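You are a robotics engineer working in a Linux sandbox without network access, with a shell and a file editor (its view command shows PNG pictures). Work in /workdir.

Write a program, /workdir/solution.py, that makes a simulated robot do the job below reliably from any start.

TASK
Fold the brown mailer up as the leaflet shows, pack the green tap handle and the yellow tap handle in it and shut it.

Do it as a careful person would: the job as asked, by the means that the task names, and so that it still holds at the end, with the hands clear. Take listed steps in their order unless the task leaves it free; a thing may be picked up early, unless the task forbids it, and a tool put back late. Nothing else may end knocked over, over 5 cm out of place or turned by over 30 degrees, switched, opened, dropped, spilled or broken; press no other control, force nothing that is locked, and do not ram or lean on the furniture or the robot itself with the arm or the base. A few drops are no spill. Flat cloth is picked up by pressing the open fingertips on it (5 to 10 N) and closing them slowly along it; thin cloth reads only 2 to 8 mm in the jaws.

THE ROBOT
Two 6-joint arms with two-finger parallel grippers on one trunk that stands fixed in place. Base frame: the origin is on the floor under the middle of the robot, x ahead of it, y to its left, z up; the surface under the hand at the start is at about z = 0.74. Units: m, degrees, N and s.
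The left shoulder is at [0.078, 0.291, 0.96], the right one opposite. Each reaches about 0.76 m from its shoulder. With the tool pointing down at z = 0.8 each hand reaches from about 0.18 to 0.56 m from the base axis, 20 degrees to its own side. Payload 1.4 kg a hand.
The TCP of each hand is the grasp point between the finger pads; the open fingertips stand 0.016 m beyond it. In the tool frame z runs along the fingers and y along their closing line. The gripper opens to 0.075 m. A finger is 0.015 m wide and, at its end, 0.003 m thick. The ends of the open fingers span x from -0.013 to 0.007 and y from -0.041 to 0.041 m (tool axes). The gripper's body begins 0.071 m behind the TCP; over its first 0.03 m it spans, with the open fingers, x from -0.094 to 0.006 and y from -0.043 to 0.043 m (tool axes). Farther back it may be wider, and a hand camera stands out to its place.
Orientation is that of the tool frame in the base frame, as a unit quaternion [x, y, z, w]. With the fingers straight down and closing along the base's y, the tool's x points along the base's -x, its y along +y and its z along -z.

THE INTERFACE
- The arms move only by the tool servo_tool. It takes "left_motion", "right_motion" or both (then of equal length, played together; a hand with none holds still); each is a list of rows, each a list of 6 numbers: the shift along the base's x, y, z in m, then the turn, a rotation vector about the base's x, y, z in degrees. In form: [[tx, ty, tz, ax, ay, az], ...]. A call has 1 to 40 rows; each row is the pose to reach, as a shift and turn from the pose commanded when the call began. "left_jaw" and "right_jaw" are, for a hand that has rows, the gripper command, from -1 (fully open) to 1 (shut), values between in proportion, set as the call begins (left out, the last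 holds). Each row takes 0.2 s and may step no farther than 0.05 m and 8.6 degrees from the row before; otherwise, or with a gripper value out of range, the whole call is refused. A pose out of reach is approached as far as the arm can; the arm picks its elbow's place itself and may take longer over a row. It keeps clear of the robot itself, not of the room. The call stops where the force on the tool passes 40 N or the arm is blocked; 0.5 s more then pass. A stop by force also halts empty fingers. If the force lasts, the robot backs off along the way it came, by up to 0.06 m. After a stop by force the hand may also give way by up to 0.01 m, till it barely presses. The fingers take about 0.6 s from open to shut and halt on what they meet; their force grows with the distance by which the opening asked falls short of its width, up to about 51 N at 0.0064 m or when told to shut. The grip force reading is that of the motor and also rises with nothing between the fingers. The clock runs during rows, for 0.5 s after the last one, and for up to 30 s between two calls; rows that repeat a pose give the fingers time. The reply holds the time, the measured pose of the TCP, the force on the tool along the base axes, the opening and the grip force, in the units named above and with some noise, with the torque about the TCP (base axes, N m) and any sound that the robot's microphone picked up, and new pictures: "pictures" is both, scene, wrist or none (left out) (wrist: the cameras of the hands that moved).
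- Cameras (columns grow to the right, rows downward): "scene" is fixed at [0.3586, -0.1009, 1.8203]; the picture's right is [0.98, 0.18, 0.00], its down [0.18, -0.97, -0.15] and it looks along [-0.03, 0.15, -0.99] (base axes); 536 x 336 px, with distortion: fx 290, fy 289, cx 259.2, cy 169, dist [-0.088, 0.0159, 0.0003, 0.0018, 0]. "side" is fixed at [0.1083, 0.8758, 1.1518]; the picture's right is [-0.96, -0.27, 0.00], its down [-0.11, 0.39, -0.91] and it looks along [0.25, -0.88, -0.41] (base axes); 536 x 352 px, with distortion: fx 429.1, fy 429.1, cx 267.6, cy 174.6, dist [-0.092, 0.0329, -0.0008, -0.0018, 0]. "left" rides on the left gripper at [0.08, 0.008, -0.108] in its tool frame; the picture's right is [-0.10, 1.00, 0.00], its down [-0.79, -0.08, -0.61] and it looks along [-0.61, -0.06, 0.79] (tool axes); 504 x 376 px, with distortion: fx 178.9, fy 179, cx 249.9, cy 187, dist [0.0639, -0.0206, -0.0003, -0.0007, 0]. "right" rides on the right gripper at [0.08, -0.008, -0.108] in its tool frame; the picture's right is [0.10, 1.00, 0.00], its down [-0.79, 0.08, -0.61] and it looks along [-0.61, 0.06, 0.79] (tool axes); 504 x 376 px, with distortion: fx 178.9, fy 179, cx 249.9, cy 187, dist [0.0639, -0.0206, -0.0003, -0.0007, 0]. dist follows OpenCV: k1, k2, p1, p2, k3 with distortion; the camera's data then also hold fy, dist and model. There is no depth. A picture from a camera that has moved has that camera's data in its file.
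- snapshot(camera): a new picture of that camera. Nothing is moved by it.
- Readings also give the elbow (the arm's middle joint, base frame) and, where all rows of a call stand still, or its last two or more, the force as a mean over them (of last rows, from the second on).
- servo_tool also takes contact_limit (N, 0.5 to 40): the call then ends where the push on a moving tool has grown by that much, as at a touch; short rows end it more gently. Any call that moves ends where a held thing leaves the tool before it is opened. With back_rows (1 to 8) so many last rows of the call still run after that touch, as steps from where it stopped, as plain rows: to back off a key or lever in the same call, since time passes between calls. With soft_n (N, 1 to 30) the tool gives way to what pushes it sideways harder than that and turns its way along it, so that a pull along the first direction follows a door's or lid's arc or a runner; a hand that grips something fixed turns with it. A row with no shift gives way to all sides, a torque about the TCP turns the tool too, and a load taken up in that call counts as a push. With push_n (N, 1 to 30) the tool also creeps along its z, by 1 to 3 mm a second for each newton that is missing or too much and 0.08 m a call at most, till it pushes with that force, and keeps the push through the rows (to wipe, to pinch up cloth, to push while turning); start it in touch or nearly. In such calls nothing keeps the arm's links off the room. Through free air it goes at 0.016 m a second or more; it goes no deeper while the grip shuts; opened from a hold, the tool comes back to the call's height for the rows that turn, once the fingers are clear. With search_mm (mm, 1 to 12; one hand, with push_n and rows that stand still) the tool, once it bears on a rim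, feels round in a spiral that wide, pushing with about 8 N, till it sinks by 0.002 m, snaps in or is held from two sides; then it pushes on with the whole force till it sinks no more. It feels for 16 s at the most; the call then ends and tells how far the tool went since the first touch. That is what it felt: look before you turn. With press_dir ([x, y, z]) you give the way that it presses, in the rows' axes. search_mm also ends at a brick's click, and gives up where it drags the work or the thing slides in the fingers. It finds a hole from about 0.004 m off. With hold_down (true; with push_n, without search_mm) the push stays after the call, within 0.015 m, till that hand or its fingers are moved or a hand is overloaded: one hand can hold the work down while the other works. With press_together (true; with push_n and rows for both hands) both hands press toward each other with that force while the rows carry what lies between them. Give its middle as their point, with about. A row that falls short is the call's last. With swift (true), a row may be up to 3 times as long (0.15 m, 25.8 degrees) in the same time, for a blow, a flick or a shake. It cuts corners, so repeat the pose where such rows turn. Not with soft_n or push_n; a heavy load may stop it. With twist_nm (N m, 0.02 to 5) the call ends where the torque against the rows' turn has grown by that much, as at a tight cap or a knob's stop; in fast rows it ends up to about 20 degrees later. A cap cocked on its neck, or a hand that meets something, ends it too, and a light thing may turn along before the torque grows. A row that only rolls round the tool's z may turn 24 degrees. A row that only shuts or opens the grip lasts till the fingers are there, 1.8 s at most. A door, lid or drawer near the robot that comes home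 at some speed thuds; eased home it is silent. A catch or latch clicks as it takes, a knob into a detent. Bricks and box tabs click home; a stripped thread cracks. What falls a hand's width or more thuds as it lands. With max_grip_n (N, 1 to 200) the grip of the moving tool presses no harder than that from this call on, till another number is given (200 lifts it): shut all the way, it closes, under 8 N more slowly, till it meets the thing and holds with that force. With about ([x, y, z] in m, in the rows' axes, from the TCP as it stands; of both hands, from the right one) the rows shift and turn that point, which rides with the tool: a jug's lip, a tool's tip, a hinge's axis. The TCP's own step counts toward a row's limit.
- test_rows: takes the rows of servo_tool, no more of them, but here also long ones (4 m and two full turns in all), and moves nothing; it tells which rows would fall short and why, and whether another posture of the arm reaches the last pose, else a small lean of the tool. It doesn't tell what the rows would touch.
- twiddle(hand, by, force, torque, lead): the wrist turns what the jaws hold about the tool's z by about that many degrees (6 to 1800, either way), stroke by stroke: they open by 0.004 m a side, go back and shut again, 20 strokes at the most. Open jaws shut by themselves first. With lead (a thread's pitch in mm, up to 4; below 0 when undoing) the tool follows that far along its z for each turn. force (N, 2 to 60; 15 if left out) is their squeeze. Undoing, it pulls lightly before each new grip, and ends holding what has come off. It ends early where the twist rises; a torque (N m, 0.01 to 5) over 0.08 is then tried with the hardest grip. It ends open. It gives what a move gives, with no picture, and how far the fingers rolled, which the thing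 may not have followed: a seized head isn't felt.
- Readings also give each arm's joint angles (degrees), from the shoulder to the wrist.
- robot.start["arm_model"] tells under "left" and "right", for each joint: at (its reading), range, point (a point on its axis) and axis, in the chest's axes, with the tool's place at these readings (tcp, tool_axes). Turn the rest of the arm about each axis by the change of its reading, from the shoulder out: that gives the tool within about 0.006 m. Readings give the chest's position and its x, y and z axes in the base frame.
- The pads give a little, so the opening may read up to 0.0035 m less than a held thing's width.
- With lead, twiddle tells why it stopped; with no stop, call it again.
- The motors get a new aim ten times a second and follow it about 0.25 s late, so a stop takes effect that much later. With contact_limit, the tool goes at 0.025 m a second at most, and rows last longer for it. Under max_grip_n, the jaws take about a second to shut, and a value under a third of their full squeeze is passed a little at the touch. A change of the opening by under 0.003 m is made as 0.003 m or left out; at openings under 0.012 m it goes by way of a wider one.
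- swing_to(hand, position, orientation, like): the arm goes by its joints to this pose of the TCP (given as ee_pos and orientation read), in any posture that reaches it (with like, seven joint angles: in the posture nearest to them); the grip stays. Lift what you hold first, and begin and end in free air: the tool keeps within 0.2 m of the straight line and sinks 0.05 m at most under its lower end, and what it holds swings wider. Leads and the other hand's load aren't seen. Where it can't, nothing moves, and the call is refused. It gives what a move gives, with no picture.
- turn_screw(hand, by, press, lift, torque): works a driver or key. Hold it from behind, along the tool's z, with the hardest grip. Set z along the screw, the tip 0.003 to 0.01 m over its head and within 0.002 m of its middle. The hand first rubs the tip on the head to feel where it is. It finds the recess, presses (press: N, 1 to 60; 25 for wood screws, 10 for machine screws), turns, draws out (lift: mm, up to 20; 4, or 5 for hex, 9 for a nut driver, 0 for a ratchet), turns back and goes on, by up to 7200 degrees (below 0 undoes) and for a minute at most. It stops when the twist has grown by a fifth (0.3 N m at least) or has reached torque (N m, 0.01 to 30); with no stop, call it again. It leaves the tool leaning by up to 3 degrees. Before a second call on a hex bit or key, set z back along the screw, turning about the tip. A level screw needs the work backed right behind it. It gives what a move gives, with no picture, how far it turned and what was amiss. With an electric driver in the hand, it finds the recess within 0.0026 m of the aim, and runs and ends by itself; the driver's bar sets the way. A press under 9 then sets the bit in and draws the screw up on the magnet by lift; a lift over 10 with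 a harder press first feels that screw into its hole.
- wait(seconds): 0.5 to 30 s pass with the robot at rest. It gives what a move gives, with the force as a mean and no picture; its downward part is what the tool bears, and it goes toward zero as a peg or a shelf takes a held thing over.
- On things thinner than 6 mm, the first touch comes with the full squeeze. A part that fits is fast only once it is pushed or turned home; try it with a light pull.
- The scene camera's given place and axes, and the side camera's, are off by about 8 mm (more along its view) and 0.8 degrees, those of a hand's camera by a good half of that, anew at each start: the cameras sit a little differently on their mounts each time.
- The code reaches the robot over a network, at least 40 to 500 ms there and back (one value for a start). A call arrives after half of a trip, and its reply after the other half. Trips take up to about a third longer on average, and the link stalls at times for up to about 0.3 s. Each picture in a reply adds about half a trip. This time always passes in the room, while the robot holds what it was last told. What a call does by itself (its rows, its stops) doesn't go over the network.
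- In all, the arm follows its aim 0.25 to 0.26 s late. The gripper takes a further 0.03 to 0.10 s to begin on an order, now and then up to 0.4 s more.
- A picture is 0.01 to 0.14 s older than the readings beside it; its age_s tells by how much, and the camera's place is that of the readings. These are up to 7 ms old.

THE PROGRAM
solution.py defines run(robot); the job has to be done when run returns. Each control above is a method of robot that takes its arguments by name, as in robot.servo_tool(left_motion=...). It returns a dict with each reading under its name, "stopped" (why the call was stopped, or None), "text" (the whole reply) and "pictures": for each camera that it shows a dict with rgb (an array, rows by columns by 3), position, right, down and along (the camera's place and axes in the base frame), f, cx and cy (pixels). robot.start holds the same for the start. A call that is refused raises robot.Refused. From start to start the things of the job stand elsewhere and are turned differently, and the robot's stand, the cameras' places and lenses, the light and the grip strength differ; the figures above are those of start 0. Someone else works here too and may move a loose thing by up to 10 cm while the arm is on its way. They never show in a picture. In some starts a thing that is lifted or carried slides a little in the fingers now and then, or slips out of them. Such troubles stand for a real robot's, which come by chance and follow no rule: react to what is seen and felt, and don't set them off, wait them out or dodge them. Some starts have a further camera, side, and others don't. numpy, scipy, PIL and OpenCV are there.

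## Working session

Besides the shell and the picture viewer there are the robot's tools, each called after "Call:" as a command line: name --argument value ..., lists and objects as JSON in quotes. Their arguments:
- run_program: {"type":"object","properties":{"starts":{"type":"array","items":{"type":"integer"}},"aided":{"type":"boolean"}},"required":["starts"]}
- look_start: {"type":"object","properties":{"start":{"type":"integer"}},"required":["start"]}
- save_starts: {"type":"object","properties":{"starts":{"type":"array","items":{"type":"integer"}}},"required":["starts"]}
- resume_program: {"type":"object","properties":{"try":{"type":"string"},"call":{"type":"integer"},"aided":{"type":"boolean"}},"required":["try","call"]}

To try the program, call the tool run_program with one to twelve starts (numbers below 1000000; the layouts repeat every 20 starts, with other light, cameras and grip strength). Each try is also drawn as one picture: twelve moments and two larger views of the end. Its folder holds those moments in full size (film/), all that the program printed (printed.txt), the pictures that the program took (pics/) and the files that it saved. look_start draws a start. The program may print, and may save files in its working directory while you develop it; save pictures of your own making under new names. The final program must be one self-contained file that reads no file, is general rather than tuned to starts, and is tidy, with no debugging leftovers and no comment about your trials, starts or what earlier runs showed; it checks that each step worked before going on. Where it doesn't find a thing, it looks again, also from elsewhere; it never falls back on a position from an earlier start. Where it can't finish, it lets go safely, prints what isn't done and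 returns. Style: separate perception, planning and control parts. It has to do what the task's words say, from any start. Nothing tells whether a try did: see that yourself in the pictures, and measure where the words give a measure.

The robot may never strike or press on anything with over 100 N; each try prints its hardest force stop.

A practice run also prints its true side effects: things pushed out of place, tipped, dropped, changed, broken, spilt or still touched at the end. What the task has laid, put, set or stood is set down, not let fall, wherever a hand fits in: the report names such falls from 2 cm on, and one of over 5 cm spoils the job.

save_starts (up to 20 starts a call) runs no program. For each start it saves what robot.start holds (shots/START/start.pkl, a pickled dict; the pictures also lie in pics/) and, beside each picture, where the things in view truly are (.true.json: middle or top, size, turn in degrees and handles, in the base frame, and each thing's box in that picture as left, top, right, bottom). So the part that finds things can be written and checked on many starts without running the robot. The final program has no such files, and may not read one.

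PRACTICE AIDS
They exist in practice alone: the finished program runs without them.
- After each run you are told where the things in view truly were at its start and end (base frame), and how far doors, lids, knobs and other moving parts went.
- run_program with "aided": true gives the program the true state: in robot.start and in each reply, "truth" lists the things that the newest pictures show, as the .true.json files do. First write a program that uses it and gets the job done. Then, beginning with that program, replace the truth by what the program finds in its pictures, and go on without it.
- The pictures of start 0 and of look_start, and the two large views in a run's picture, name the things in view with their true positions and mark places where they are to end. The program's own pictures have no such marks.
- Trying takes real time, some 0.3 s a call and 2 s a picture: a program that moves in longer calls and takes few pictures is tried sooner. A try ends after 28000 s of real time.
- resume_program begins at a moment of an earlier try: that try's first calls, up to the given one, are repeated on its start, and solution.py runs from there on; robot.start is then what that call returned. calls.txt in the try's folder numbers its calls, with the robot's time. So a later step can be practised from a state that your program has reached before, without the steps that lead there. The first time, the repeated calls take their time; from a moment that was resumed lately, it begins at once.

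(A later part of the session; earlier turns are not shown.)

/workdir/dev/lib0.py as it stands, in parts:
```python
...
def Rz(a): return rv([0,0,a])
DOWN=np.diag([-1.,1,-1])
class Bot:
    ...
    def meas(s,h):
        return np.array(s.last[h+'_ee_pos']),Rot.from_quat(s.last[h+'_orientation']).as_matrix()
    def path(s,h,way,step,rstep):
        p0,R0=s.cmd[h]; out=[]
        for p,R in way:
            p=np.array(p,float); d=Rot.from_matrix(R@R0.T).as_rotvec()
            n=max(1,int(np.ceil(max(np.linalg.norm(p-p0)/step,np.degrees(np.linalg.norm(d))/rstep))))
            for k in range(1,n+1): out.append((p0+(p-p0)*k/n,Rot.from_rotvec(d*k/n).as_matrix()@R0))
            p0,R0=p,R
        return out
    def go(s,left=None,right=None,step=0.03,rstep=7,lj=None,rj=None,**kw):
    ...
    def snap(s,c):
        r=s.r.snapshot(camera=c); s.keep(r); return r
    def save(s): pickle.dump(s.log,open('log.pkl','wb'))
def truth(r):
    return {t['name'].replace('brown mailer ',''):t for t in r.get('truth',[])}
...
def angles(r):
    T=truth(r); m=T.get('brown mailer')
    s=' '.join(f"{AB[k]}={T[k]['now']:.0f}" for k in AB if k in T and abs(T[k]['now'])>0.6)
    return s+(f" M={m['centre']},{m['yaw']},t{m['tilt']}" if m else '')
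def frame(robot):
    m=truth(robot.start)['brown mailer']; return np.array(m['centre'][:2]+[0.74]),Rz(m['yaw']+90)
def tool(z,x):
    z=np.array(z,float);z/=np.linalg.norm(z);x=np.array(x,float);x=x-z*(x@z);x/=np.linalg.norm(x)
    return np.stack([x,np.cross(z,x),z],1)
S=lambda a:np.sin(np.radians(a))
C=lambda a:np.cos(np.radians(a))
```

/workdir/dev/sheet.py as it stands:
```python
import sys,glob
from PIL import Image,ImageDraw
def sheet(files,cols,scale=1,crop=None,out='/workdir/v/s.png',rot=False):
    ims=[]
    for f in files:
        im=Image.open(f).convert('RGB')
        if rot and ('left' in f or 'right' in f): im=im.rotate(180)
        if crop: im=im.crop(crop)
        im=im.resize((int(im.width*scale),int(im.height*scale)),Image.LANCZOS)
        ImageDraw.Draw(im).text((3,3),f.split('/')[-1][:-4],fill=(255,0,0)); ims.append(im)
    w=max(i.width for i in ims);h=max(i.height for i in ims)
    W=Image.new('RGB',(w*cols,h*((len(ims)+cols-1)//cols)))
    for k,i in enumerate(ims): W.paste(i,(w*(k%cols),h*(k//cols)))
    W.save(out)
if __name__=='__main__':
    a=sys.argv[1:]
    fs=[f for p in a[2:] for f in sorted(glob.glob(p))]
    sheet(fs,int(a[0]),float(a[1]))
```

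Call:
run_program --starts '[3]' --aided true

```text
start 3: the program ran to its end; ended at 55 s after 31 calls; force stops 0; side effects: handle box right inner is still touched; handle box left inner is still touched; picture: runs/008_start3/film.png
truly, at the start (base frame, m): brown mailer middle [0.368, 0.042, 0.741], turned -90.0 degrees; green tap handle middle [0.475, 0.423, 0.749], turned -91.0 degrees; brown mailer inside top [0.372, 0.042, 0.743], turned -90.0 degrees; yellow tap handle middle [0.566, -0.192, 0.749], turned -173.0 degrees; brown mailer left wall top middle [0.368, 0.21, 0.741], turned to -0.0 degrees (shut 90.0, open 0.0); brown mailer left outer wall middle [0.368, 0.176, 0.741], turned to -0.0 degrees (shut 90.0, open 0.0); brown mailer left inner wall middle [0.368, 0.243, 0.741], turned to -0.0 degrees (shut 90.0, open 0.0); brown mailer left front ear middle [0.287, 0.165, 0.741], turned to -0.0 degrees (shut 90.0, open 0.0); brown mailer left back ear middle [0.449, 0.165, 0.741], turned to 0.0 degrees (shut 90.0, open 0.0); brown mailer front wall middle [0.286, 0.042, 0.741], turned to 0.0 degrees (shut 90.0, open 0.0); brown mailer back wall middle [0.45, 0.042, 0.741], turned to -0.0 degrees (shut 90.0, open 0.0); brown mailer left lid wing middle [0.53, 0.157, 0.741], turned to 0.0 degrees (shut 90.0, open 0.0); brown mailer lid middle [0.531, 0.043, 0.741], turned to -0.0 degrees (shut 90.0, open 0.0); brown mailer right front ear middle [0.288, -0.08, 0.741], turned to -0.0 degrees (shut 90.0, open 0.0); brown mailer right outer wall middle [0.368, -0.092, 0.741], turned to -0.0 degrees (shut 90.0, open 0.0); brown mailer right inner wall middle [0.368, -0.158, 0.741], turned to -0.0 degrees (shut 90.0, open 0.0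)
truly, at the end (base frame, m): brown mailer middle [0.365, 0.042, 0.742], turned -89.0 degrees; green tap handle middle [0.475, 0.423, 0.749], turned -91.0 degrees; brown mailer inside top [0.369, 0.042, 0.743], turned -89.0 degrees; yellow tap handle middle [0.566, -0.192, 0.749], turned -173.0 degrees; brown mailer right inner wall middle [0.368, -0.159, 0.741], turned to 0.2 degrees (shut 90.0, open 0.0); brown mailer left inner wall middle [0.362, 0.24, 0.761], turned to 5.5 degrees (shut 90.0, open 0.0); brown mailer right wall top middle [0.368, -0.126, 0.741], turned to -0.3 degrees (shut 90.0, open 0.0); brown mailer left wall top middle [0.362, 0.209, 0.75], turned to 6.0 degrees (shut 90.0, open 0.0); brown mailer left outer wall middle [0.363, 0.175, 0.746], turned to 7.7 degrees (shut 90.0, open 0.0); brown mailer right outer wall middle [0.367, -0.092, 0.742], turned to -0.0 degrees (shut 90.0, open 0.0); brown mailer left front ear middle [0.282, 0.163, 0.742], turned to -0.0 degrees (shut 90.0, open 0.0); brown mailer right front ear middle [0.286, -0.082, 0.742], turned to 0.0 degrees (shut 90.0, open 0.0); brown mailer right back ear middle [0.447, -0.08, 0.742], turned to 0.0 degrees (shut 90.0, open 0.0); brown mailer left back ear middle [0.443, 0.165, 0.742], turned to 0.0 degrees (shut 90.0, open 0.0); brown mailer right lid wing middle [0.529, -0.07, 0.742], turned to 0.0 degrees (shut 90.0, open 0.0); brown mailer left lid wing middle [0.525, 0.159, 0.742], turned to 0.0 degrees (shut 90.0, open 0.0)
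truly, parts that move: brown mailer left wall top turns from 90 (shut) to 0 (open) degrees: -0 at the start, -0 to 6 on the way, 6 at the end; brown mailer left outer wall turns from 90 (shut) to 0 (open) degrees: -0 at the start, -0 to 8.7 on the way, 7.7 at the end; brown mailer left inner wall turns from 90 (shut) to 0 (open) degrees: -0 at the start, -0 to 5.5 on the way, 5.5 at the end; brown mailer left front ear turns from 90 (shut) to 0 (open) degrees: -0 at the start, -0 to -0 on the way, -0 at the end; brown mailer left back ear turns from 90 (shut) to 0 (open) degrees: 0 at the start, 0 to 0 on the way, 0 at the end; brown mailer front wall turns from 90 (shut) to 0 (open) degrees: 0 at the start, 0 to 0 on the way, 0 at the end; brown mailer back wall turns from 90 (shut) to 0 (open) degrees: -0 at the start, -0 to -0 on the way, -0 at the end; brown mailer left lid wing turns from 90 (shut) to 0 (open) degrees: 0 at the start, 0 to 0 on the way, 0 at the end
 0.7 -211.4    0.9] F [-2.25, 0.11, 15.77]  M=[0.368, 0.042, 0.742],-90.0,t0 [[0.368, 0.266, 0.742]]
0 l [-24.  250.2  -0.4] F [0.91, 1.32, 4.62]  M=[0.368, 0.042, 0.742],-90.0,t0 [[0.368, 0.266, 0.741]]
220 l [-25.6 229.8   0.3] F [0.27, 2.74, 1.18]  M=[0.368, 0.042, 0.742],-90.0,t0 [[0.368, 0.266, 0.742]]
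205 l [-25.9 229.    1.3] F [-1.89, 7.56, 3.48] Lt=1 M=[0.368, 0.042, 0.742],-90.0,t0 [[0.368, 0.266, 0.743]]
0 l [-25.9 229.    1.6] F [-1.48, 7.43, 2.19] Lt=1 M=[0.368, 0.042, 0.742],-90.0,t0 [[0.368, 0.266, 0.743]]
3 l [-26.5 228.9   2. ] F [-1.11, 6.92, 0.2] Lt=1 Li=1 M=[0.368, 0.042, 0.741],-90.0,t0 [[0.367, 0.265, 0.743]]
5 l [-28.1 228.9   2.6] F [-1.6, 5.86, -0.52] Lt=1 Li=1 M=[0.367, 0.042, 0.741],-90.0,t0 [[0.366, 0.265, 0.743]]
7 l [-29.1 228.8   2.7] F [-1.07, 5.78, -1.33] Lt=1 Li=1 M=[0.367, 0.042, 0.742],-90.0,t0 [[0.365, 0.265, 0.744]]
9 l [-30.4 228.6   3.9] F [-1.03, 6.05, -1.56] Lo=1 Lt=1 Li=1 M=[0.366, 0.042, 0.741],-89.0,t0 [[0.363, 0.265, 0.745]]
11 l [-30.9 228.4   4.5] F [-0.45, 5.25, -2.2] Lo=1 Lt=1 Li=1 M=[0.366, 0.042, 0.741],-89.0,t0 [[0.363, 0.265, 0.745]]
14 l [-31.5 228.5   5.1] F [0.29, 4.82, -2.91] Lo=1 Lt=1 Li=1 M=[0.365, 0.042, 0.741],-89.0,t0 [[0.362, 0.265, 0.746]]
20 l [-31.8 228.   11.7] F [0.25, 4.24, -3.3] Lo=3 Lt=2 Li=2 M=[0.365, 0.042, 0.742],-89.0,t0 [[0.362, 0.264, 0.752]]
0 l [-25.7 247.    0.4] F [0.03, 1.22, 6.96]  M=[0.365, 0.042, 0.742],-89.0,t0 [[0.361, 0.265, 0.742]]
220 l [-25.4 242.3   0.7] F [3.07, 7.47, 5.77]  M=[0.365, 0.042, 0.742],-89.0,t0 [[0.361, 0.265, 0.742]]
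205 l [-24.2 232.5   0.4] F [2.64, 7.86, 6.69]  M=[0.365, 0.042, 0.742],-89.0,t0 [[0.361, 0.265, 0.742]]
0 l [-23.5 227.2   0.6] F [1.95, 5.48, 3.35]  M=[0.365, 0.042, 0.742],-89.0,t0 [[0.362, 0.265, 0.742]]
3 l [-23.5 227.1   0.7] F [2.35, 6.02, 2.6]  M=[0.365, 0.042, 0.742],-89.0,t0 [[0.362, 0.265, 0.742]]
5 l [-23.5 227.    0.8] F [2.4, 6.29, 0.52]  M=[0.365, 0.042, 0.742],-89.0,t0 [[0.362, 0.265, 0.742]]
7 l [-23.5 227.    0.9] F [2.88, 5.49, -0.77]  M=[0.365, 0.042, 0.742],-89.0,t0 [[0.362, 0.265, 0.742]]
9 l [-23.7 226.9   1. ] F [3.55, 6.11, -1.87]  M=[0.365, 0.042, 0.742],-89.0,t0 [[0.362, 0.265, 0.742]]
11 l [-23.8 226.9   1. ] F [3.66, 6.29, -2.4]  M=[0.365, 0.042, 0.742],-89.0,t0 [[0.361, 0.265, 0.742]]
14 l [-24.1 226.7   4. ] F [3.6, 5.71, -2.72] Lo=1 M=[0.365, 0.042, 0.742],-89.0,t0 [[0.361, 0.265, 0.745]]
20 l [-24.5 226.7   9.3] F [2.12, 4.92, -2.59] Lo=2 Lt=2 Li=1 M=[0.365, 0.042, 0.742],-89.0,t0 [[0.361, 0.264, 0.749]]
```

```bash
cd /workdir; cat > dev/kin0.py <<'E'
import numpy as np
from scipy.spatial.transform import Rotation as Rot
J=[0,1,3,4,5,6]
class Kin:
    def __init__(s,m,chest=np.array([0,0,0.96])):
        s.at=np.array(m['at'])[J]; s.rng=np.array(m['range'])[J]; s.pt=np.array(m['point'])[J]+chest
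        s.ax=np.array(m['axis'])[J]; s.ax/=np.linalg.norm(s.ax,axis=1)[:,None]
        s.p=np.array(m['tcp'])+chest; s.R=Rot.from_matrix(np.array(m['tool_axes']).T).as_matrix()
    def fk(s,q,full=False):
        R=np.eye(3);t=np.zeros(3);P=[];A=[]
        for i in range(6):
            P.append(R@s.pt[i]+t);A.append(R@s.ax[i])
            Ri=Rot.from_rotvec(s.ax[i]*np.radians(q[i]-s.at[i])).as_matrix()
            t=t+R@(s.pt[i]-Ri@s.pt[i]);R=R@Ri
        p=R@s.p+t
        return (p,R@s.R,np.array(P),np.array(A)) if full else (p,R@s.R)
    def ik(s,p,R,q):
        q=np.array(q,float)
        for _ in range(50):
            a,B,P,A=s.fk(q,True)
            e=np.r_[p-a,0.2*Rot.from_matrix(R@B.T).as_rotvec()]
            if np.linalg.norm(e)<1e-6: break
            Jm=np.vstack([np.cross(A,a-P).T,0.2*A.T])
            d=np.degrees(np.linalg.solve(Jm.T@Jm+1e-6*np.eye(6),Jm.T@e)); q+=d*min(1,20/np.abs(d).max())
        return q
E
python3 - <<'E'
import sys,pickle;sys.path.insert(0,'dev')
from kin0 import *
np.set_printoptions(precision=2,suppress=True,linewidth=200)
for run,st,hs in(('003_start0',0,['left']),('007_start3',3,['left','right']),('006_start3',3,['right'])):
    s=pickle.load(open(f'shots/{st}/start.pkl','rb'));L=pickle.load(open(f'runs/{run}/log.pkl','rb'))
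    for h in hs:
        K=Kin(s['arm_model'][h]);qp=K.at;print(run,h)
        for r in L:
            if not r['args'] or h+'_motion' not in r['args']: continue
            q=np.array(r[h+'_joint angles'])[J]; qc=K.ik(*r['cmd'][h],q); qm=K.ik(np.array(r[h+'_ee_pos']),Rot.from_quat(r[h+'_orientation']).as_matrix(),q)
            print('move',np.round(qc-qp,0),'err',q-qc,'fk',1000*(K.fk(q)[0]-r[h+'_ee_pos']),r[h+'_wrist_force']);qp=qc
E
```

```text
003_start0 left
move [-89.   9. -17.   8.   1. -39.] err [ 0.09 -1.34  1.53 -0.9   0.6   1.78] fk [-0.35 -0.3   0.28] [-2.6, -4.6, -2.7]
move [  4.  -3.   4.  -1.  -0. -31.] err [-0.46  1.23 -0.55  0.01  0.4   0.73] fk [-0.01 -0.38 -0.19] [2.6, 5.1, 2.5]
move [-5.  3. -4.  1.  0. 40.] err [ 0.61 -1.17  1.34 -0.78  0.3  -0.89] fk [ 0.18 -0.05  0.14] [-1.9, -5.1, -2.8]
move [-5. -2.  3. -1. -0. 40.] err [ 0.46  1.25 -0.94  0.08  0.3  -0.94] fk [ 0.26  0.04 -0.19] [2.2, 4.6, 2.3]
move [-3. -7.  8. -2. -0. 42.] err [ 0.26  1.27 -0.57  0.38  0.3  -1.05] fk [-0.02  0.1  -0.21] [2.8, 5.1, 2.3]
move [ 0.  0. -0.  0.  0. -0.] err [ 0.36  0.97 -0.27  0.18  0.4  -0.75] fk [ 0.25 -0.04  0.04] [0.9, 2.2, 1.3]
move [  3.   7.  -8.   2.   0. -42.] err [-0.54 -0.95  1.16 -0.62  0.3   0.86] fk [ 0.03 -0.   -0.18] [-2.7, -4.3, -3.2]
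move [  5.   2.  -3.   1.   0. -40.] err [-0.29 -1.07  1.14 -0.78  0.3   1.01] fk [0.34 0.22 0.26] [-2.3, -3.0, -2.4]
move [  5.  -3.   4.  -1.  -0. -40.] err [-0.36  1.53 -1.05  0.11  0.3   1.13] fk [ 0.18 -0.16  0.06] [2.4, 5.5, 2.3]
007_start3 left
move [-18.   5.   8. -13. -15. -18.] err [ 0.3  -0.42 -1.26  0.93  0.9   0.95] fk [-0.06 -0.4   0.08] [0.9, -0.7, 1.8]
move [  2.   7.  21. -28.  -0.   2.] err [-0.56 -1.23 -0.89  1.31  0.9  -0.57] fk [ 0.48 -0.16  0.28] [1.2, 1.4, 1.7]
move [-0.  5.  1. -6.  0. -0.] err [-0.46 -1.16 -0.76  1.12  0.9  -0.37] fk [ 0.31 -0.01  0.18] [0.8, 1.0, 1.6]
move [-0.  1.  0. -1.  0. -0.] err [-0.46 -1.17 -0.66  0.82  0.9  -0.37] fk [ 0.17  0.09 -0.25] [-0.7, 0.9, 1.9]
move [-0. -1. -0.  1. -0. -0.] err [-0.46 -0.43 -0.5  -0.08  0.9  -0.37] fk [0.29 0.19 0.19] [1.8, 0.5, -0.2]
move [ 3. -0.  0. -1.  0.  4.] err [-0.26 -0.36 -0.53  0.82  0.87 -0.89] fk [ 0.4  -0.04  0.17] [1.4, 1.7, 1.1]
move [ 3.  0. -0. -1.  0.  3.] err [-1.56 -0.33 -0.4   1.46  2.91 -1.99] fk [ 0.12  0.22 -0.21] [0.5, 5.3, 0.7]
move [-0. -1. -0.  1. -0. -0.] err [-1.4   0.66 -0.16  0.1   3.01 -1.82] fk [ 0.37 -0.09  0.11] [0.4, 5.6, -1.0]
move [ 0. -1. -0.  1.  0.  0.] err [-0.88  1.47  0.09 -0.12  2.21 -1.2 ] fk [ 0.31 -0.11 -0.12] [0.4, 0.5, -1.5]
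move [ 0. -1. -0.  1.  0.  0.] err [-0.6   1.74  0.36 -0.54  0.8  -0.73] fk [ 0.04 -0.02  0.03] [0.4, 0.2, -2.1]
move [ 0. -1. -0.  1.  0.  0.] err [-0.58  1.69  0.57 -0.55  0.8  -0.61] fk [ 0.13 -0.22  0.09] [-0.6, 1.7, -2.9]
move [ 0. -1. -0.  1.  0.  0.] err [-0.59  1.56  0.53 -0.39  0.79 -0.74] fk [-0.28 -0.11  0.06] [-0.4, 1.1, -2.6]
move [ 1. -2. -1.  3.  0.  1.] err [-0.71  1.54  0.42 -0.6   0.75 -0.88] fk [ 0.12 -0.1   0.28] [-0.3, 0.7, -3.2]
007_start3 right
move [ 53.   3.  13. -16.  -1.  22.] err [-0.26 -1.25  1.32  0.43 -0.1  -1.16] fk [ 0.06 -0.07  0.4 ] [-4.4, -2.1, 0.3]
move [ 21.  35. -41.   6.   0.  21.] err [-0.05 -1.49 -0.26  1.45 -0.3  -0.75] fk [ 0.05 -0.03  0.16] [0.0, 0.7, 1.5]
move [-0.  3.  2. -5.  0. -0.] err [ 0.05 -1.61 -0.32  0.53 -0.3  -0.65] fk [0.17 0.43 0.27] [0.8, 0.5, 1.4]
move [ 0.  3.  1. -4. -0.  0.] err [ 0.05 -3.66 -0.95  3.11 -0.3  -0.55] fk [-0.33 -0.03  0.11] [-1.7, -1.8, 10.1]
006_start3 right
move [ 53.   3.  13. -16.  -1.  22.] err [-0.26 -0.95  1.02  0.63 -0.1  -1.26] fk [0.06 0.03 0.25] [-4.5, -2.2, -0.1]
move [ 21.  35. -41.   6.   0.  21.] err [-0.05 -1.19 -0.86  1.85 -0.3  -0.85] fk [0.22 0.34 0.52] [0.0, 0.6, 1.5]
move [-0.  2.  2. -3.  0. -0.] err [-0.05 -1.29 -0.98  1.07 -0.3  -0.75] fk [-0.4   0.1   0.28] [0.0, 0.0, 1.0]
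move [-0.  1.  1. -1.  0. -0.] err [-0.05 -1.11 -1.52  1.23 -0.3  -0.75] fk [-0.17  0.2   0.38] [0.1, 0.3, 2.3]
move [ 0.  1.  0. -1.  0. -0.] err [-0.05 -1.29 -1.13  0.92 -0.3  -0.75] fk [-0.05 -0.07 -0.33] [1.0, 0.0, 2.2]
move [ 0.  1.  0. -1. -0.  0.] err [-0.05 -2.34 -1.41  2.15 -0.3  -0.75] fk [0.34 0.33 0.3 ] [-1.7, -2.2, 6.2]
```

```bash
cd /workdir; cat > dev/e3.py <<'E'
def run(robot):
    b=Bot(robot); c,M=frame(robot)
    def P(p,R,pt=(0,0,16)): return (c+M@np.array(p)/1000-M@R@np.array(pt)/1000,M@R)
    for h,s in(('left',1),('right',-1)):
        p0=b.meas(h)
        for u,v,z,a in((60,170,100,0),(160,100,80,0),(230,60,70,0),(40,30,100,0),(-20,100,70,-40),(30,10,50,-60),(120,0,90,-80)):
            b.go(**{h:[P([u,s*v,z],Rz(s*a)@DOWN)]*3},pictures='wrist')
        b.go(**{h:[P([50,s*170,120],DOWN),p0]})
    b.snap('scene')
    b.save()
E
cat dev/lib0.py dev/e3.py > solution.py
python3 - <<'E'
import json,glob,numpy as np,collections
A=collections.defaultdict(list)
for i in range(20):
    T={}
    for f in glob.glob(f'shots/{i}/pics/*.true.json'):
        for t in json.load(open(f))['things']: T.setdefault(t['name'].replace('brown mailer ',''),t)
    m=T['brown mailer']; c=np.array(m['centre'][:2]); 
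    a=np.radians(m['yaw']+90)
    for it in range(2):
        R=np.array([[np.cos(a),np.sin(a)],[-np.sin(a),np.cos(a)]]); n=d=0
        for k,t in T.items():
            if 'pivot' not in t: continue
            for p in [t['centre'],t['pivot']]+t.get('handles',[]):
                q=R@(np.array(p[:2])-c)
                if 'wall' in k and ('left' in k or 'right' in k): n+=-q[0]*q[1];d+=q[1]**2
                elif k in('lid','tuck flap','back wall','front wall'): n+=q[0]*q[1];d+=q[0]**2
        a+=n/d
    R=np.array([[np.cos(a),np.sin(a)],[-np.sin(a),np.cos(a)]])
    for k,t in T.items():
        if 'pivot' in t:
            f=np.array([1,-1 if 'right' in k else 1])
            A[k.replace('left ','').replace('right ','')].append(np.r_[R@(t['pivot'][:2]-c)*f,R@(t['centre'][:2]-c)*f]*1000)
for k,v in A.items(): print(k,len(v),np.round(np.mean(v,0),1))
E
```

```text
back ear 28 [ 82.9  99.9  80.5 122.4]
outer wall 31 [  0.  103.3   0.  134. ]
wall top 33 [-0.000e+00  1.643e+02  1.000e-01  1.678e+02]
lid wing 26 [160.9  91.9 162.5 114.3]
inner wall 33 [  0.  171.1   0.  200.7]
back wall 14 [51.6 -0.  82.  -0. ]
front ear 27 [-82.8  99.8 -80.5 122.4]
lid 9 [ 1.126e+02  0.000e+00  1.624e+02 -1.000e-01]
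front wall 11 [-51.4   0.  -81.7  -0.2]
tuck flap 6 [ 2.122e+02  2.000e-01  2.392e+02 -0.000e+00]
```

Call:
run_program --starts '[2]' --aided true

```text
start 2: the program ran to its end; ended at 42 s after 17 calls; force stops 0; side effects: none; picture: runs/009_start2/film.png
truly, at the start (base frame, m): brown mailer middle [0.292, 0.077, 0.741], turned -116.0 degrees; green tap handle middle [0.539, 0.387, 0.749], turned -50.0 degrees; brown mailer inside top [0.295, 0.075, 0.743], turned -116.0 degrees; yellow tap handle middle [0.473, -0.218, 0.749], turned -41.0 degrees; brown mailer left inner wall middle [0.378, 0.258, 0.741], turned to -0.0 degrees (shut 90.0, open 0.0); brown mailer right inner wall middle [0.205, -0.104, 0.741], turned to -0.0 degrees (shut 90.0, open 0.0); brown mailer left front ear middle [0.272, 0.222, 0.741], turned to -0.0 degrees (shut 90.0, open 0.0); brown mailer left wall top middle [0.364, 0.228, 0.741], turned to -0.0 degrees (shut 90.0, open 0.0); brown mailer right lid wing middle [0.389, -0.096, 0.741], turned to 0.0 degrees (shut 90.0, open 0.0); brown mailer right wall top middle [0.219, -0.074, 0.741], turned to -0.0 degrees (shut 90.0, open 0.0); brown mailer right back ear middle [0.311, -0.068, 0.741], turned to 0.0 degrees (shut 90.0, open 0.0); brown mailer left outer wall middle [0.35, 0.198, 0.741], turned to -0.0 degrees (shut 90.0, open 0.0)
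truly, at the end (base frame, m): brown mailer middle [0.292, 0.077, 0.741], turned -116.0 degrees; green tap handle middle [0.539, 0.387, 0.749], turned -50.0 degrees; brown mailer inside top [0.295, 0.075, 0.743], turned -116.0 degrees; yellow tap handle middle [0.473, -0.218, 0.749], turned -41.0 degrees; brown mailer right inner wall middle [0.205, -0.104, 0.741], turned to -0.0 degrees (shut 90.0, open 0.0); brown mailer right lid wing middle [0.389, -0.096, 0.741], turned to 0.0 degrees (shut 90.0, open 0.0); brown mailer right wall top middle [0.219, -0.074, 0.741], turned to -0.0 degrees (shut 90.0, open 0.0); brown mailer right back ear middle [0.311, -0.068, 0.741], turned to 0.0 degrees (shut 90.0, open 0.0); brown mailer right outer wall middle [0.234, -0.044, 0.741], turned to -0.0 degrees (shut 90.0, open 0.0)
truly, parts that move: brown mailer left inner wall turns from 90 (shut) to 0 (open) degrees: -0 at the start, -0 to -0 on the way, -0 at the end; brown mailer right inner wall turns from 90 (shut) to 0 (open) degrees: -0 at the start, -0 to -0 on the way, -0 at the end; brown mailer left front ear turns from 90 (shut) to 0 (open) degrees: -0 at the start, -0 to -0 on the way, -0 at the end; brown mailer left wall top turns from 90 (shut) to 0 (open) degrees: -0 at the start, -0 to -0 on the way, -0 at the end; brown mailer right lid wing turns from 90 (shut) to 0 (open) degrees: 0 at the start, 0 to 0 on the way, 0 at the end; brown mailer right wall top turns from 90 (shut) to 0 (open) degrees: -0 at the start, -0 to -0 on the way, -0 at the end; brown mailer right back ear turns from 90 (shut) to 0 (open) degrees: 0 at the start, 0 to 0 on the way, 0 at the end; brown mailer left outer wall turns from 90 (shut) to 0 (open) degrees: -0 at the start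, -0 to -0 on the way, -0 at the end
REACH ['left hand out of reach, approached as far as the arm can: row 1 (row 1: joint 4 at its end (1 is at the shoulder); short by 0.01 m and 0.0 degrees)']
```

```bash
cd /workdir; python3 dev/sheet.py 4 0.9 'runs/009_start2/pics/0[01][1-9]_left.png' 'runs/009_start2/pics/01*_right.png' 'runs/009_start2/pics/009_right.png'
```

```text
(no output)
```

View /workdir/v/s.png

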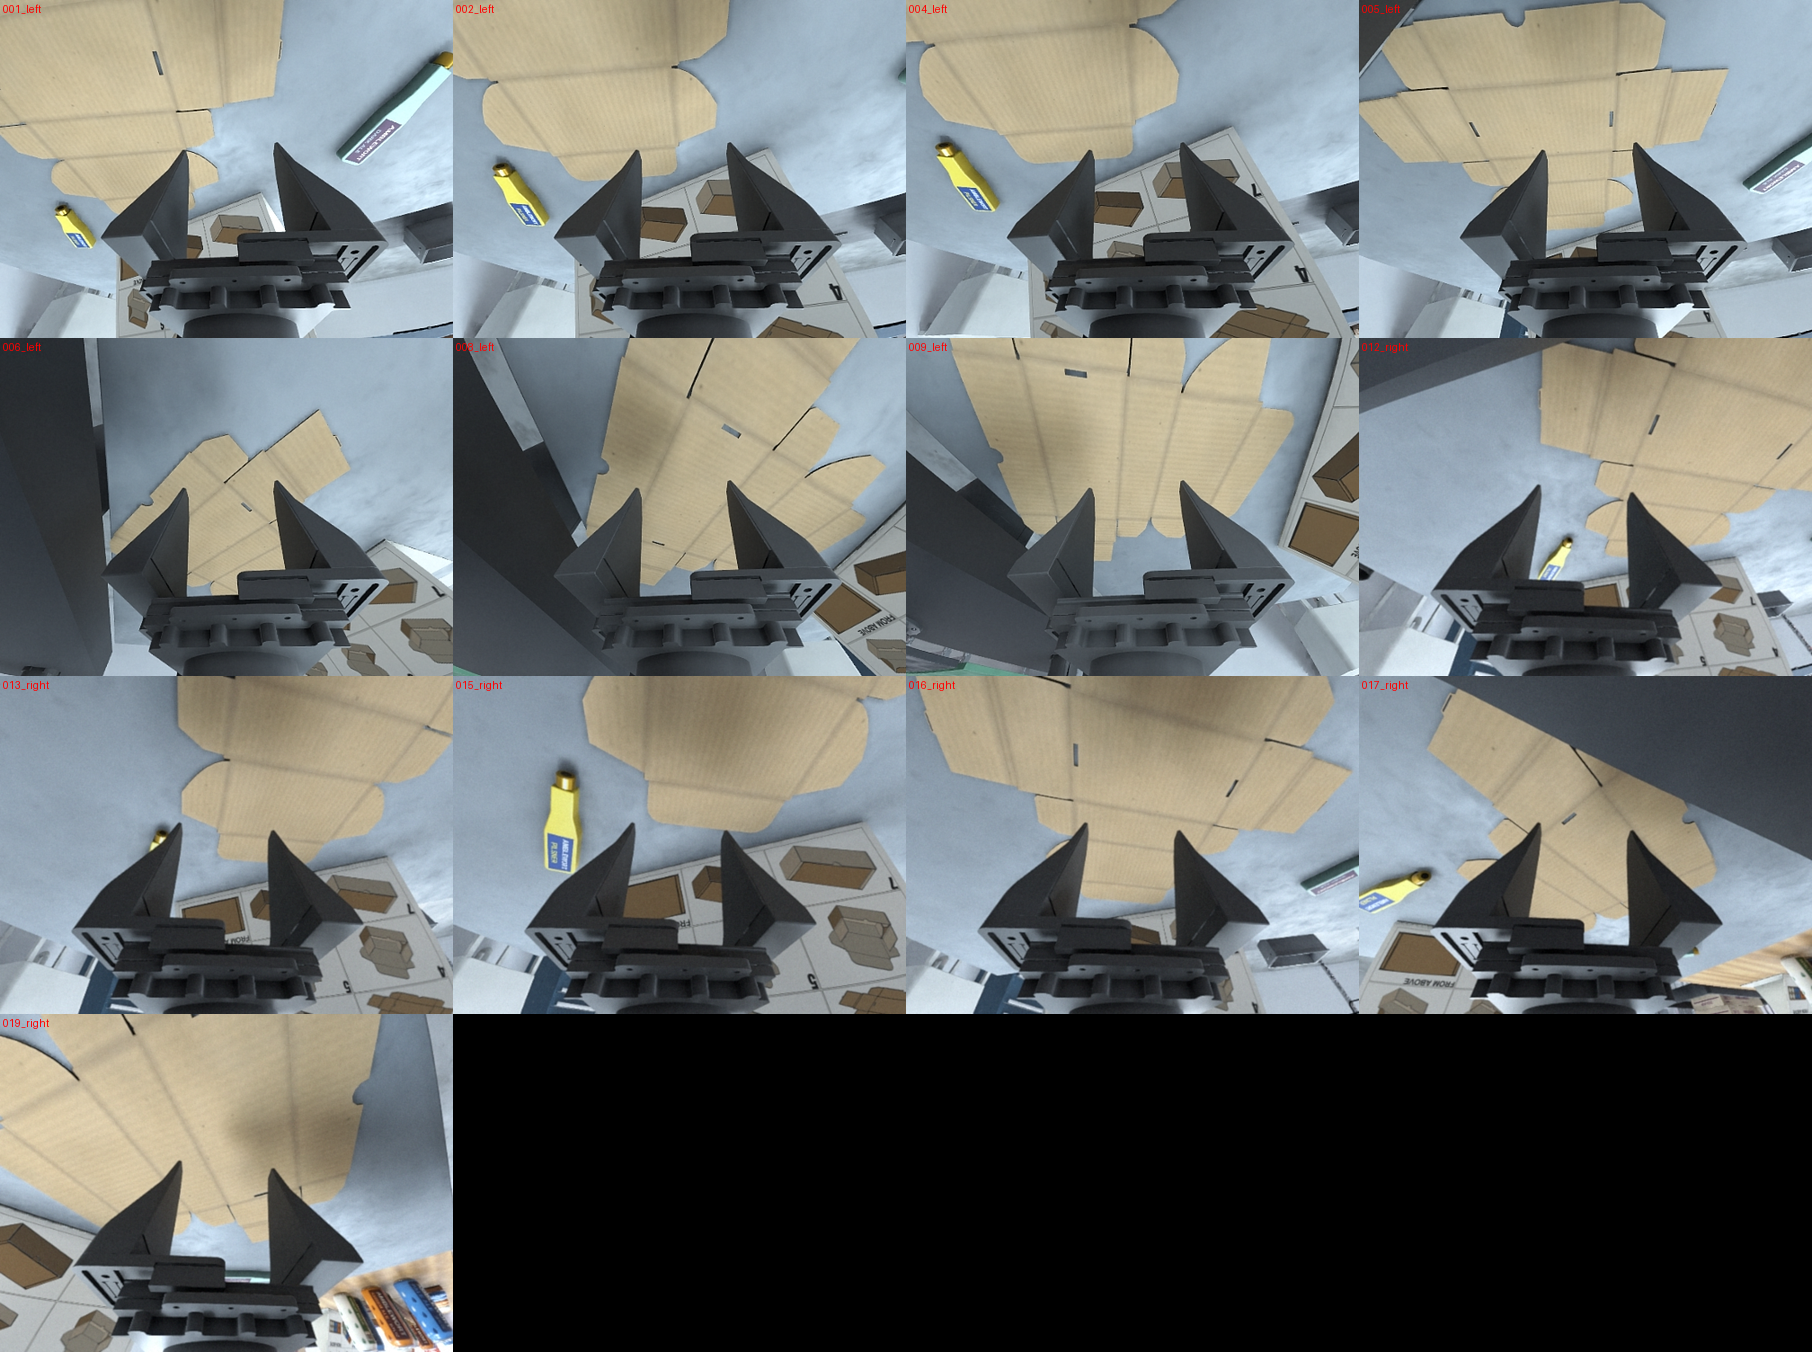

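```bash
cd /workdir; cat > dev/rect.py <<'E'
import pickle,numpy as np,cv2
from scipy.spatial.transform import Rotation as Rot
from scipy.optimize import least_squares
from scipy.ndimage import map_coordinates,gaussian_filter
np.set_printoptions(precision=2,suppress=True,linewidth=200)
L=pickle.load(open('runs/009_start2/log.pkl','rb'))
pics=[(k,c) for r in L for k,c in r.get('pictures',{}).items() if k!='scene']
a=np.radians(-25.6);M=np.array([[np.cos(a),-np.sin(a),0],[np.sin(a),np.cos(a),0],[0,0,1]]);c0=np.array([0.292,0.077,0.74])
def proj(c,P,x=np.zeros(6)):
    R=np.stack([c['right'],c['down'],c['along']]); Q=((P@M.T/1000+c0)-c['position'])@R.T
    Q=Q@Rot.from_rotvec(x[:3]).as_matrix().T+x[3:]
    xy=Q[...,:2]/Q[...,2:];r2=(xy**2).sum(-1,keepdims=True);k1,k2,p1,p2,k3=c['dist'];X,Y=xy[...,:1],xy[...,1:]
    d=xy*(1+k1*r2+k2*r2**2)+np.concatenate([2*p1*X*Y+p2*(r2+2*X*X),p1*(r2+2*Y*Y)+2*p2*X*Y],-1)
    return d*[c['f'],c['fy']]+[c['cx'],c['cy']]
lines=[((51.5,-95),(51.5,95)),((-51.5,-95),(-51.5,95)),((112.6,-88),(112.6,88)),((212.2,-80),(212.2,80))]
for s in(1,-1): lines+=[((-48,s*103.3),(48,s*103.3)),((58,s*99.9),(108,s*99.9)),((-58,s*99.9),(-108,s*99.9)),((120,s*91.9),(205,s*91.9)),((-45,s*167.7),(45,s*167.7))]
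P=[];N=[]
for p,q in lines:
    p=np.array(p+(3.,));q=np.array(q+(3.,));n=int(np.linalg.norm(q-p)/3);t=(q-p)/np.linalg.norm(q-p)
    for k in range(n+1):P.append(p+(q-p)*k/n);N.append([t[1],-t[0],0])
P=np.array(P);N=np.array(N)
def fit(c):
    im=c['rgb'].astype(float);g=im.mean(-1);card=((im[...,0]-im[...,2])/(g+1)>0.2)&(g>80)
    card=cv2.erode(card.astype(np.uint8),np.ones((5,5)))
    x=np.zeros(6)
    for w in(16,10,6,4,4):
        o=np.arange(-w-6,w+6.1,0.5)
        A=np.stack([P+np.cross(N,[0,0,1])*k for k in(-4,-2,0,2,4)])
        uv=proj(c,A[:,:,None]+N[:,None]*o[:,None],x)
        pr=map_coordinates(g,[uv[...,1],uv[...,0]],order=1).mean(0);ok=map_coordinates(card,[uv[2,...,1],uv[2,...,0]],order=0).min(1)>0
        pr=gaussian_filter(pr,(0,3),order=(0,2))[:,12:-12];k=pr.argmax(1)
        tgt=proj(c,P+N*o[12:-12][k][:,None],x)[ok];n=proj(c,P+np.cross(N,[0,0,1]),x)-proj(c,P,x);n=(n[:,::-1]*[1,-1]/np.linalg.norm(n,axis=1)[:,None])[ok]
        f=lambda x:np.r_[((proj(c,P[ok],x)-tgt)*n).sum(1),x[:3]*10,x[3:]*50]
        x=least_squares(f,x,loss='cauchy',f_scale=w/8).x
    return x,np.median(np.abs(f(x))),ok.sum()
if __name__=='__main__':
    Sx=3;U,V=np.meshgrid(np.arange(-125*Sx,280*Sx)/Sx,np.arange(-245*Sx,245*Sx)/Sx);G=np.stack([U,V,0*U+3],-1)
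    acc=0;W=0
    for k,c in pics:
        x,e,n=fit(c);print(k,np.degrees(x[:3]),x[3:]*1000,round(e,2),n)
        if e>0.45 or n<120: continue
        uv=proj(c,G,x).astype(np.float32);im=cv2.remap(c['rgb'],uv[...,0],uv[...,1],cv2.INTER_CUBIC).astype(float)
        m=np.zeros(c['rgb'].shape[:2],np.float32);m[4:155,4:-4]=1
        m*=1-cv2.dilate(cv2.morphologyEx((c['rgb'].max(-1)<95).astype(np.uint8),cv2.MORPH_OPEN,np.ones((9,9))),np.ones((15,15)))
        cp=M.T@(c['position']-c0)*1000;d=np.linalg.norm(G-cp,axis=-1)
        w=cv2.remap(m,uv[...,0],uv[...,1],cv2.INTER_LINEAR)*(cp[2]/d**2*200)**6
        acc=acc+im*w[...,None];W=W+w
    acc=acc+acc[::-1];W=W+W[::-1]
    im=(acc/(W[...,None]+1e-12)).clip(0,255).astype(np.uint8)[235*Sx:]
    im=cv2.resize(im,None,fx=1.5,fy=1.5,interpolation=cv2.INTER_CUBIC);s=4.5
    for g in range(-120,280,10):
        i=int((g+125)*s);im[:,i]=im[:,i]*0.7+np.array([0,0,255])*0.3;cv2.putText(im,str(g),(i-10,12),0,0.35,(255,0,0))
    for g in range(0,245,10):
        i=int((g+10)*s);im[i]=im[i]*0.7+np.array([0,0,255])*0.3;cv2.putText(im,str(g),(0,i),0,0.35,(255,0,0))
    cv2.imwrite('v/s.png',im[...,::-1])
E
python3 dev/rect.py
```

```text
left [-0.05 -3.19 -0.16] [10.79 -6.75  1.31] 0.17 232
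left [ 1.07 -2.2   0.35] [ 8.74 -0.73 -7.24] 0.32 176
left [ 1.56 -2.08  0.41] [ 7.43 -3.17 -9.35] 0.04 154
left [ 1.09 -3.82 -0.2 ] [16.86 -1.34 -3.94] 0.32 334
left [-0.25 -2.78  0.03] [12.34 -3.45 -4.96] 0.01 189
left [-0.53 -2.9   0.24] [11.38 -4.26 -5.1 ] 0.2 223
left [-1.23 -2.58  0.29] [11.41 -7.85 -5.92] 0.22 328
right [ 1.82 -5.87  2.15] [12.88 10.88 -2.76] 0.24 304
right [ 2.33 -5.97  2.38] [11.82 10.69 -2.04] 0.38 236
right [  1.75 -10.58   0.52] [ 31.13  11.96 -12.45] 0.42 119
right [ 1.67 -7.42  1.84] [18.79 13.55 -3.9 ] 0.36 353
right [ 2.24 -4.74  2.72] [ 6.71  9.6  -7.36] 0.22 197
right [ 2.48 -3.99  3.62] [10.6  20.3   0.96] 0.31 280
right [ 2.79 -3.22  4.38] [  5.01   2.72 -13.57] 0.36 280
```

View /workdir/v/s.png

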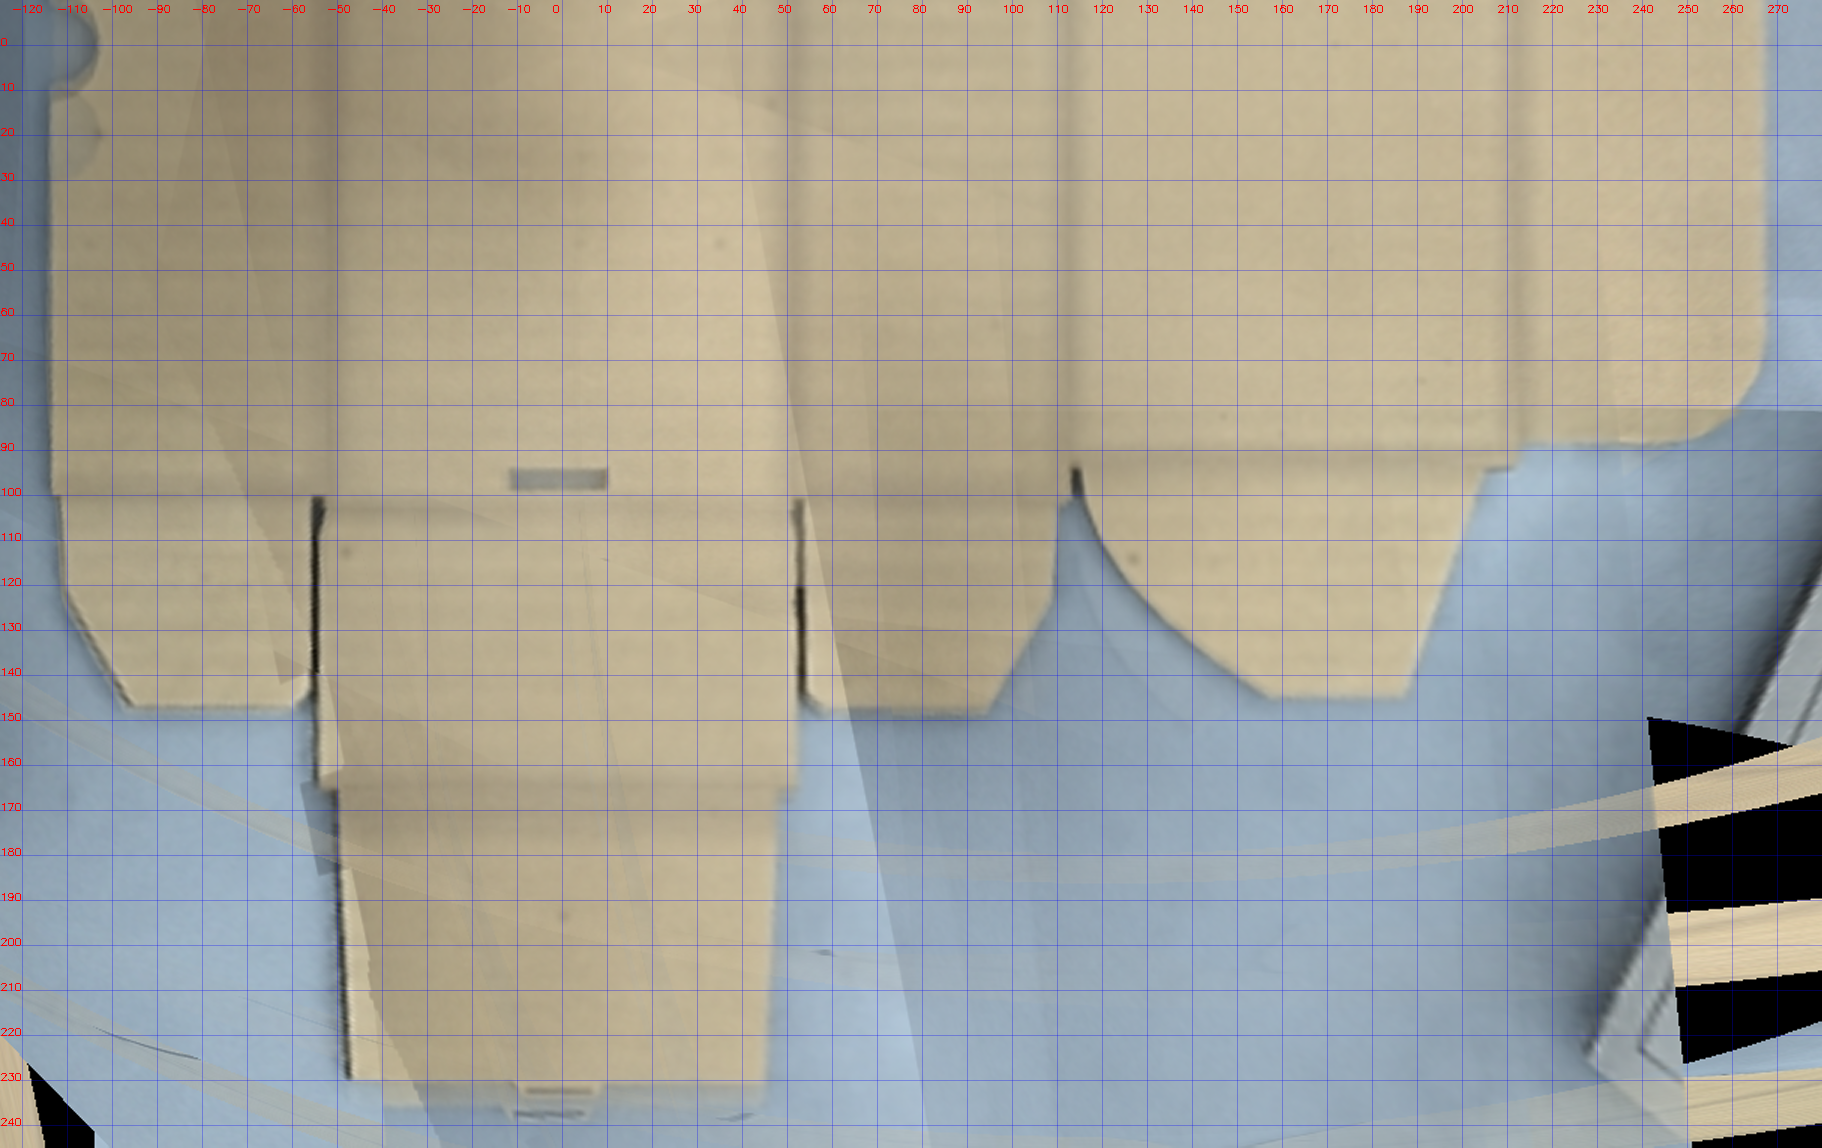

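```bash
cd /workdir; cat > dev/e2.py <<'E'
def run(robot):
    b=Bot(robot); c,M=frame(robot)
    def P(p,R,pt=(0,0,16)): return (c+M@np.array(p)/1000-M@R@np.array(pt)/1000,M@R)
    def rep(tag,h,pt=(0,0,16)):
        p,R=b.meas(h); r=b.last; T=truth(r)
        print(tag,h[0],np.round(M.T@(p+R@np.array(pt)/1000-c)*1000),r.get(h+'_mean force'),angles(r))
    D=tool([0,S(25),-C(25)],[-1,0,0]);pt=(0,37.5,16)
    R=tool([0,-S(25),-C(25)],[-1,0,0]); 
    b.go(left=[P([0,255,150],R,pt)],right=[P([0,-200,120],D)],rj=1)
    b.go(left=[P([-20,240,30],R,pt)],right=[P([0,-50,30],D)])
    b.go(right=[P([0,-50,-30],D)]*3,left=[P([-20,240,-10],R,pt)]*3)
    b.go(left=[P([-20,240,-3],R,pt)]*2+[P([-20,203,-3],R,pt)]*4,step=0.01)
    b.go(left=[P([-20,203,45],R,pt)]*3,step=0.003,pictures='wrist');rep(0,'left',pt)
    R=tool([0,-S(55),-C(55)],[-1,0,0]); 
    b.go(left=[P([-10,200,25],R,pt)]*3,step=0.01,pictures='wrist');rep(0,'left',pt)
    b.go(left=[P([0,165,12],R,pt)]*3,step=0.01,pictures='wrist');rep(0,'left',pt)
    a0=10
    for a in(45,90,120,150):
        arc=lambda a:P([0,103.5+50*C(a),50*S(a)],tool([0,-S(70),-C(70)],[-1,0,0]),pt)
        b.go(left=[arc(x) for x in range(a0,a+1,5)]+[arc(a)]*3,pictures='both');rep(a,'left',pt)
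        b.go(left=[arc(x) for x in range(a,19,-5)]+[arc(20)]*3,pictures='both');rep('rel','left',pt)
        a0=20
    for k in range(2):
        robot.wait(seconds=10);print(angles(b.snap('left')))
    b.save()
E
cat dev/lib0.py dev/e2.py > solution.py
```

```text
(no output)
```

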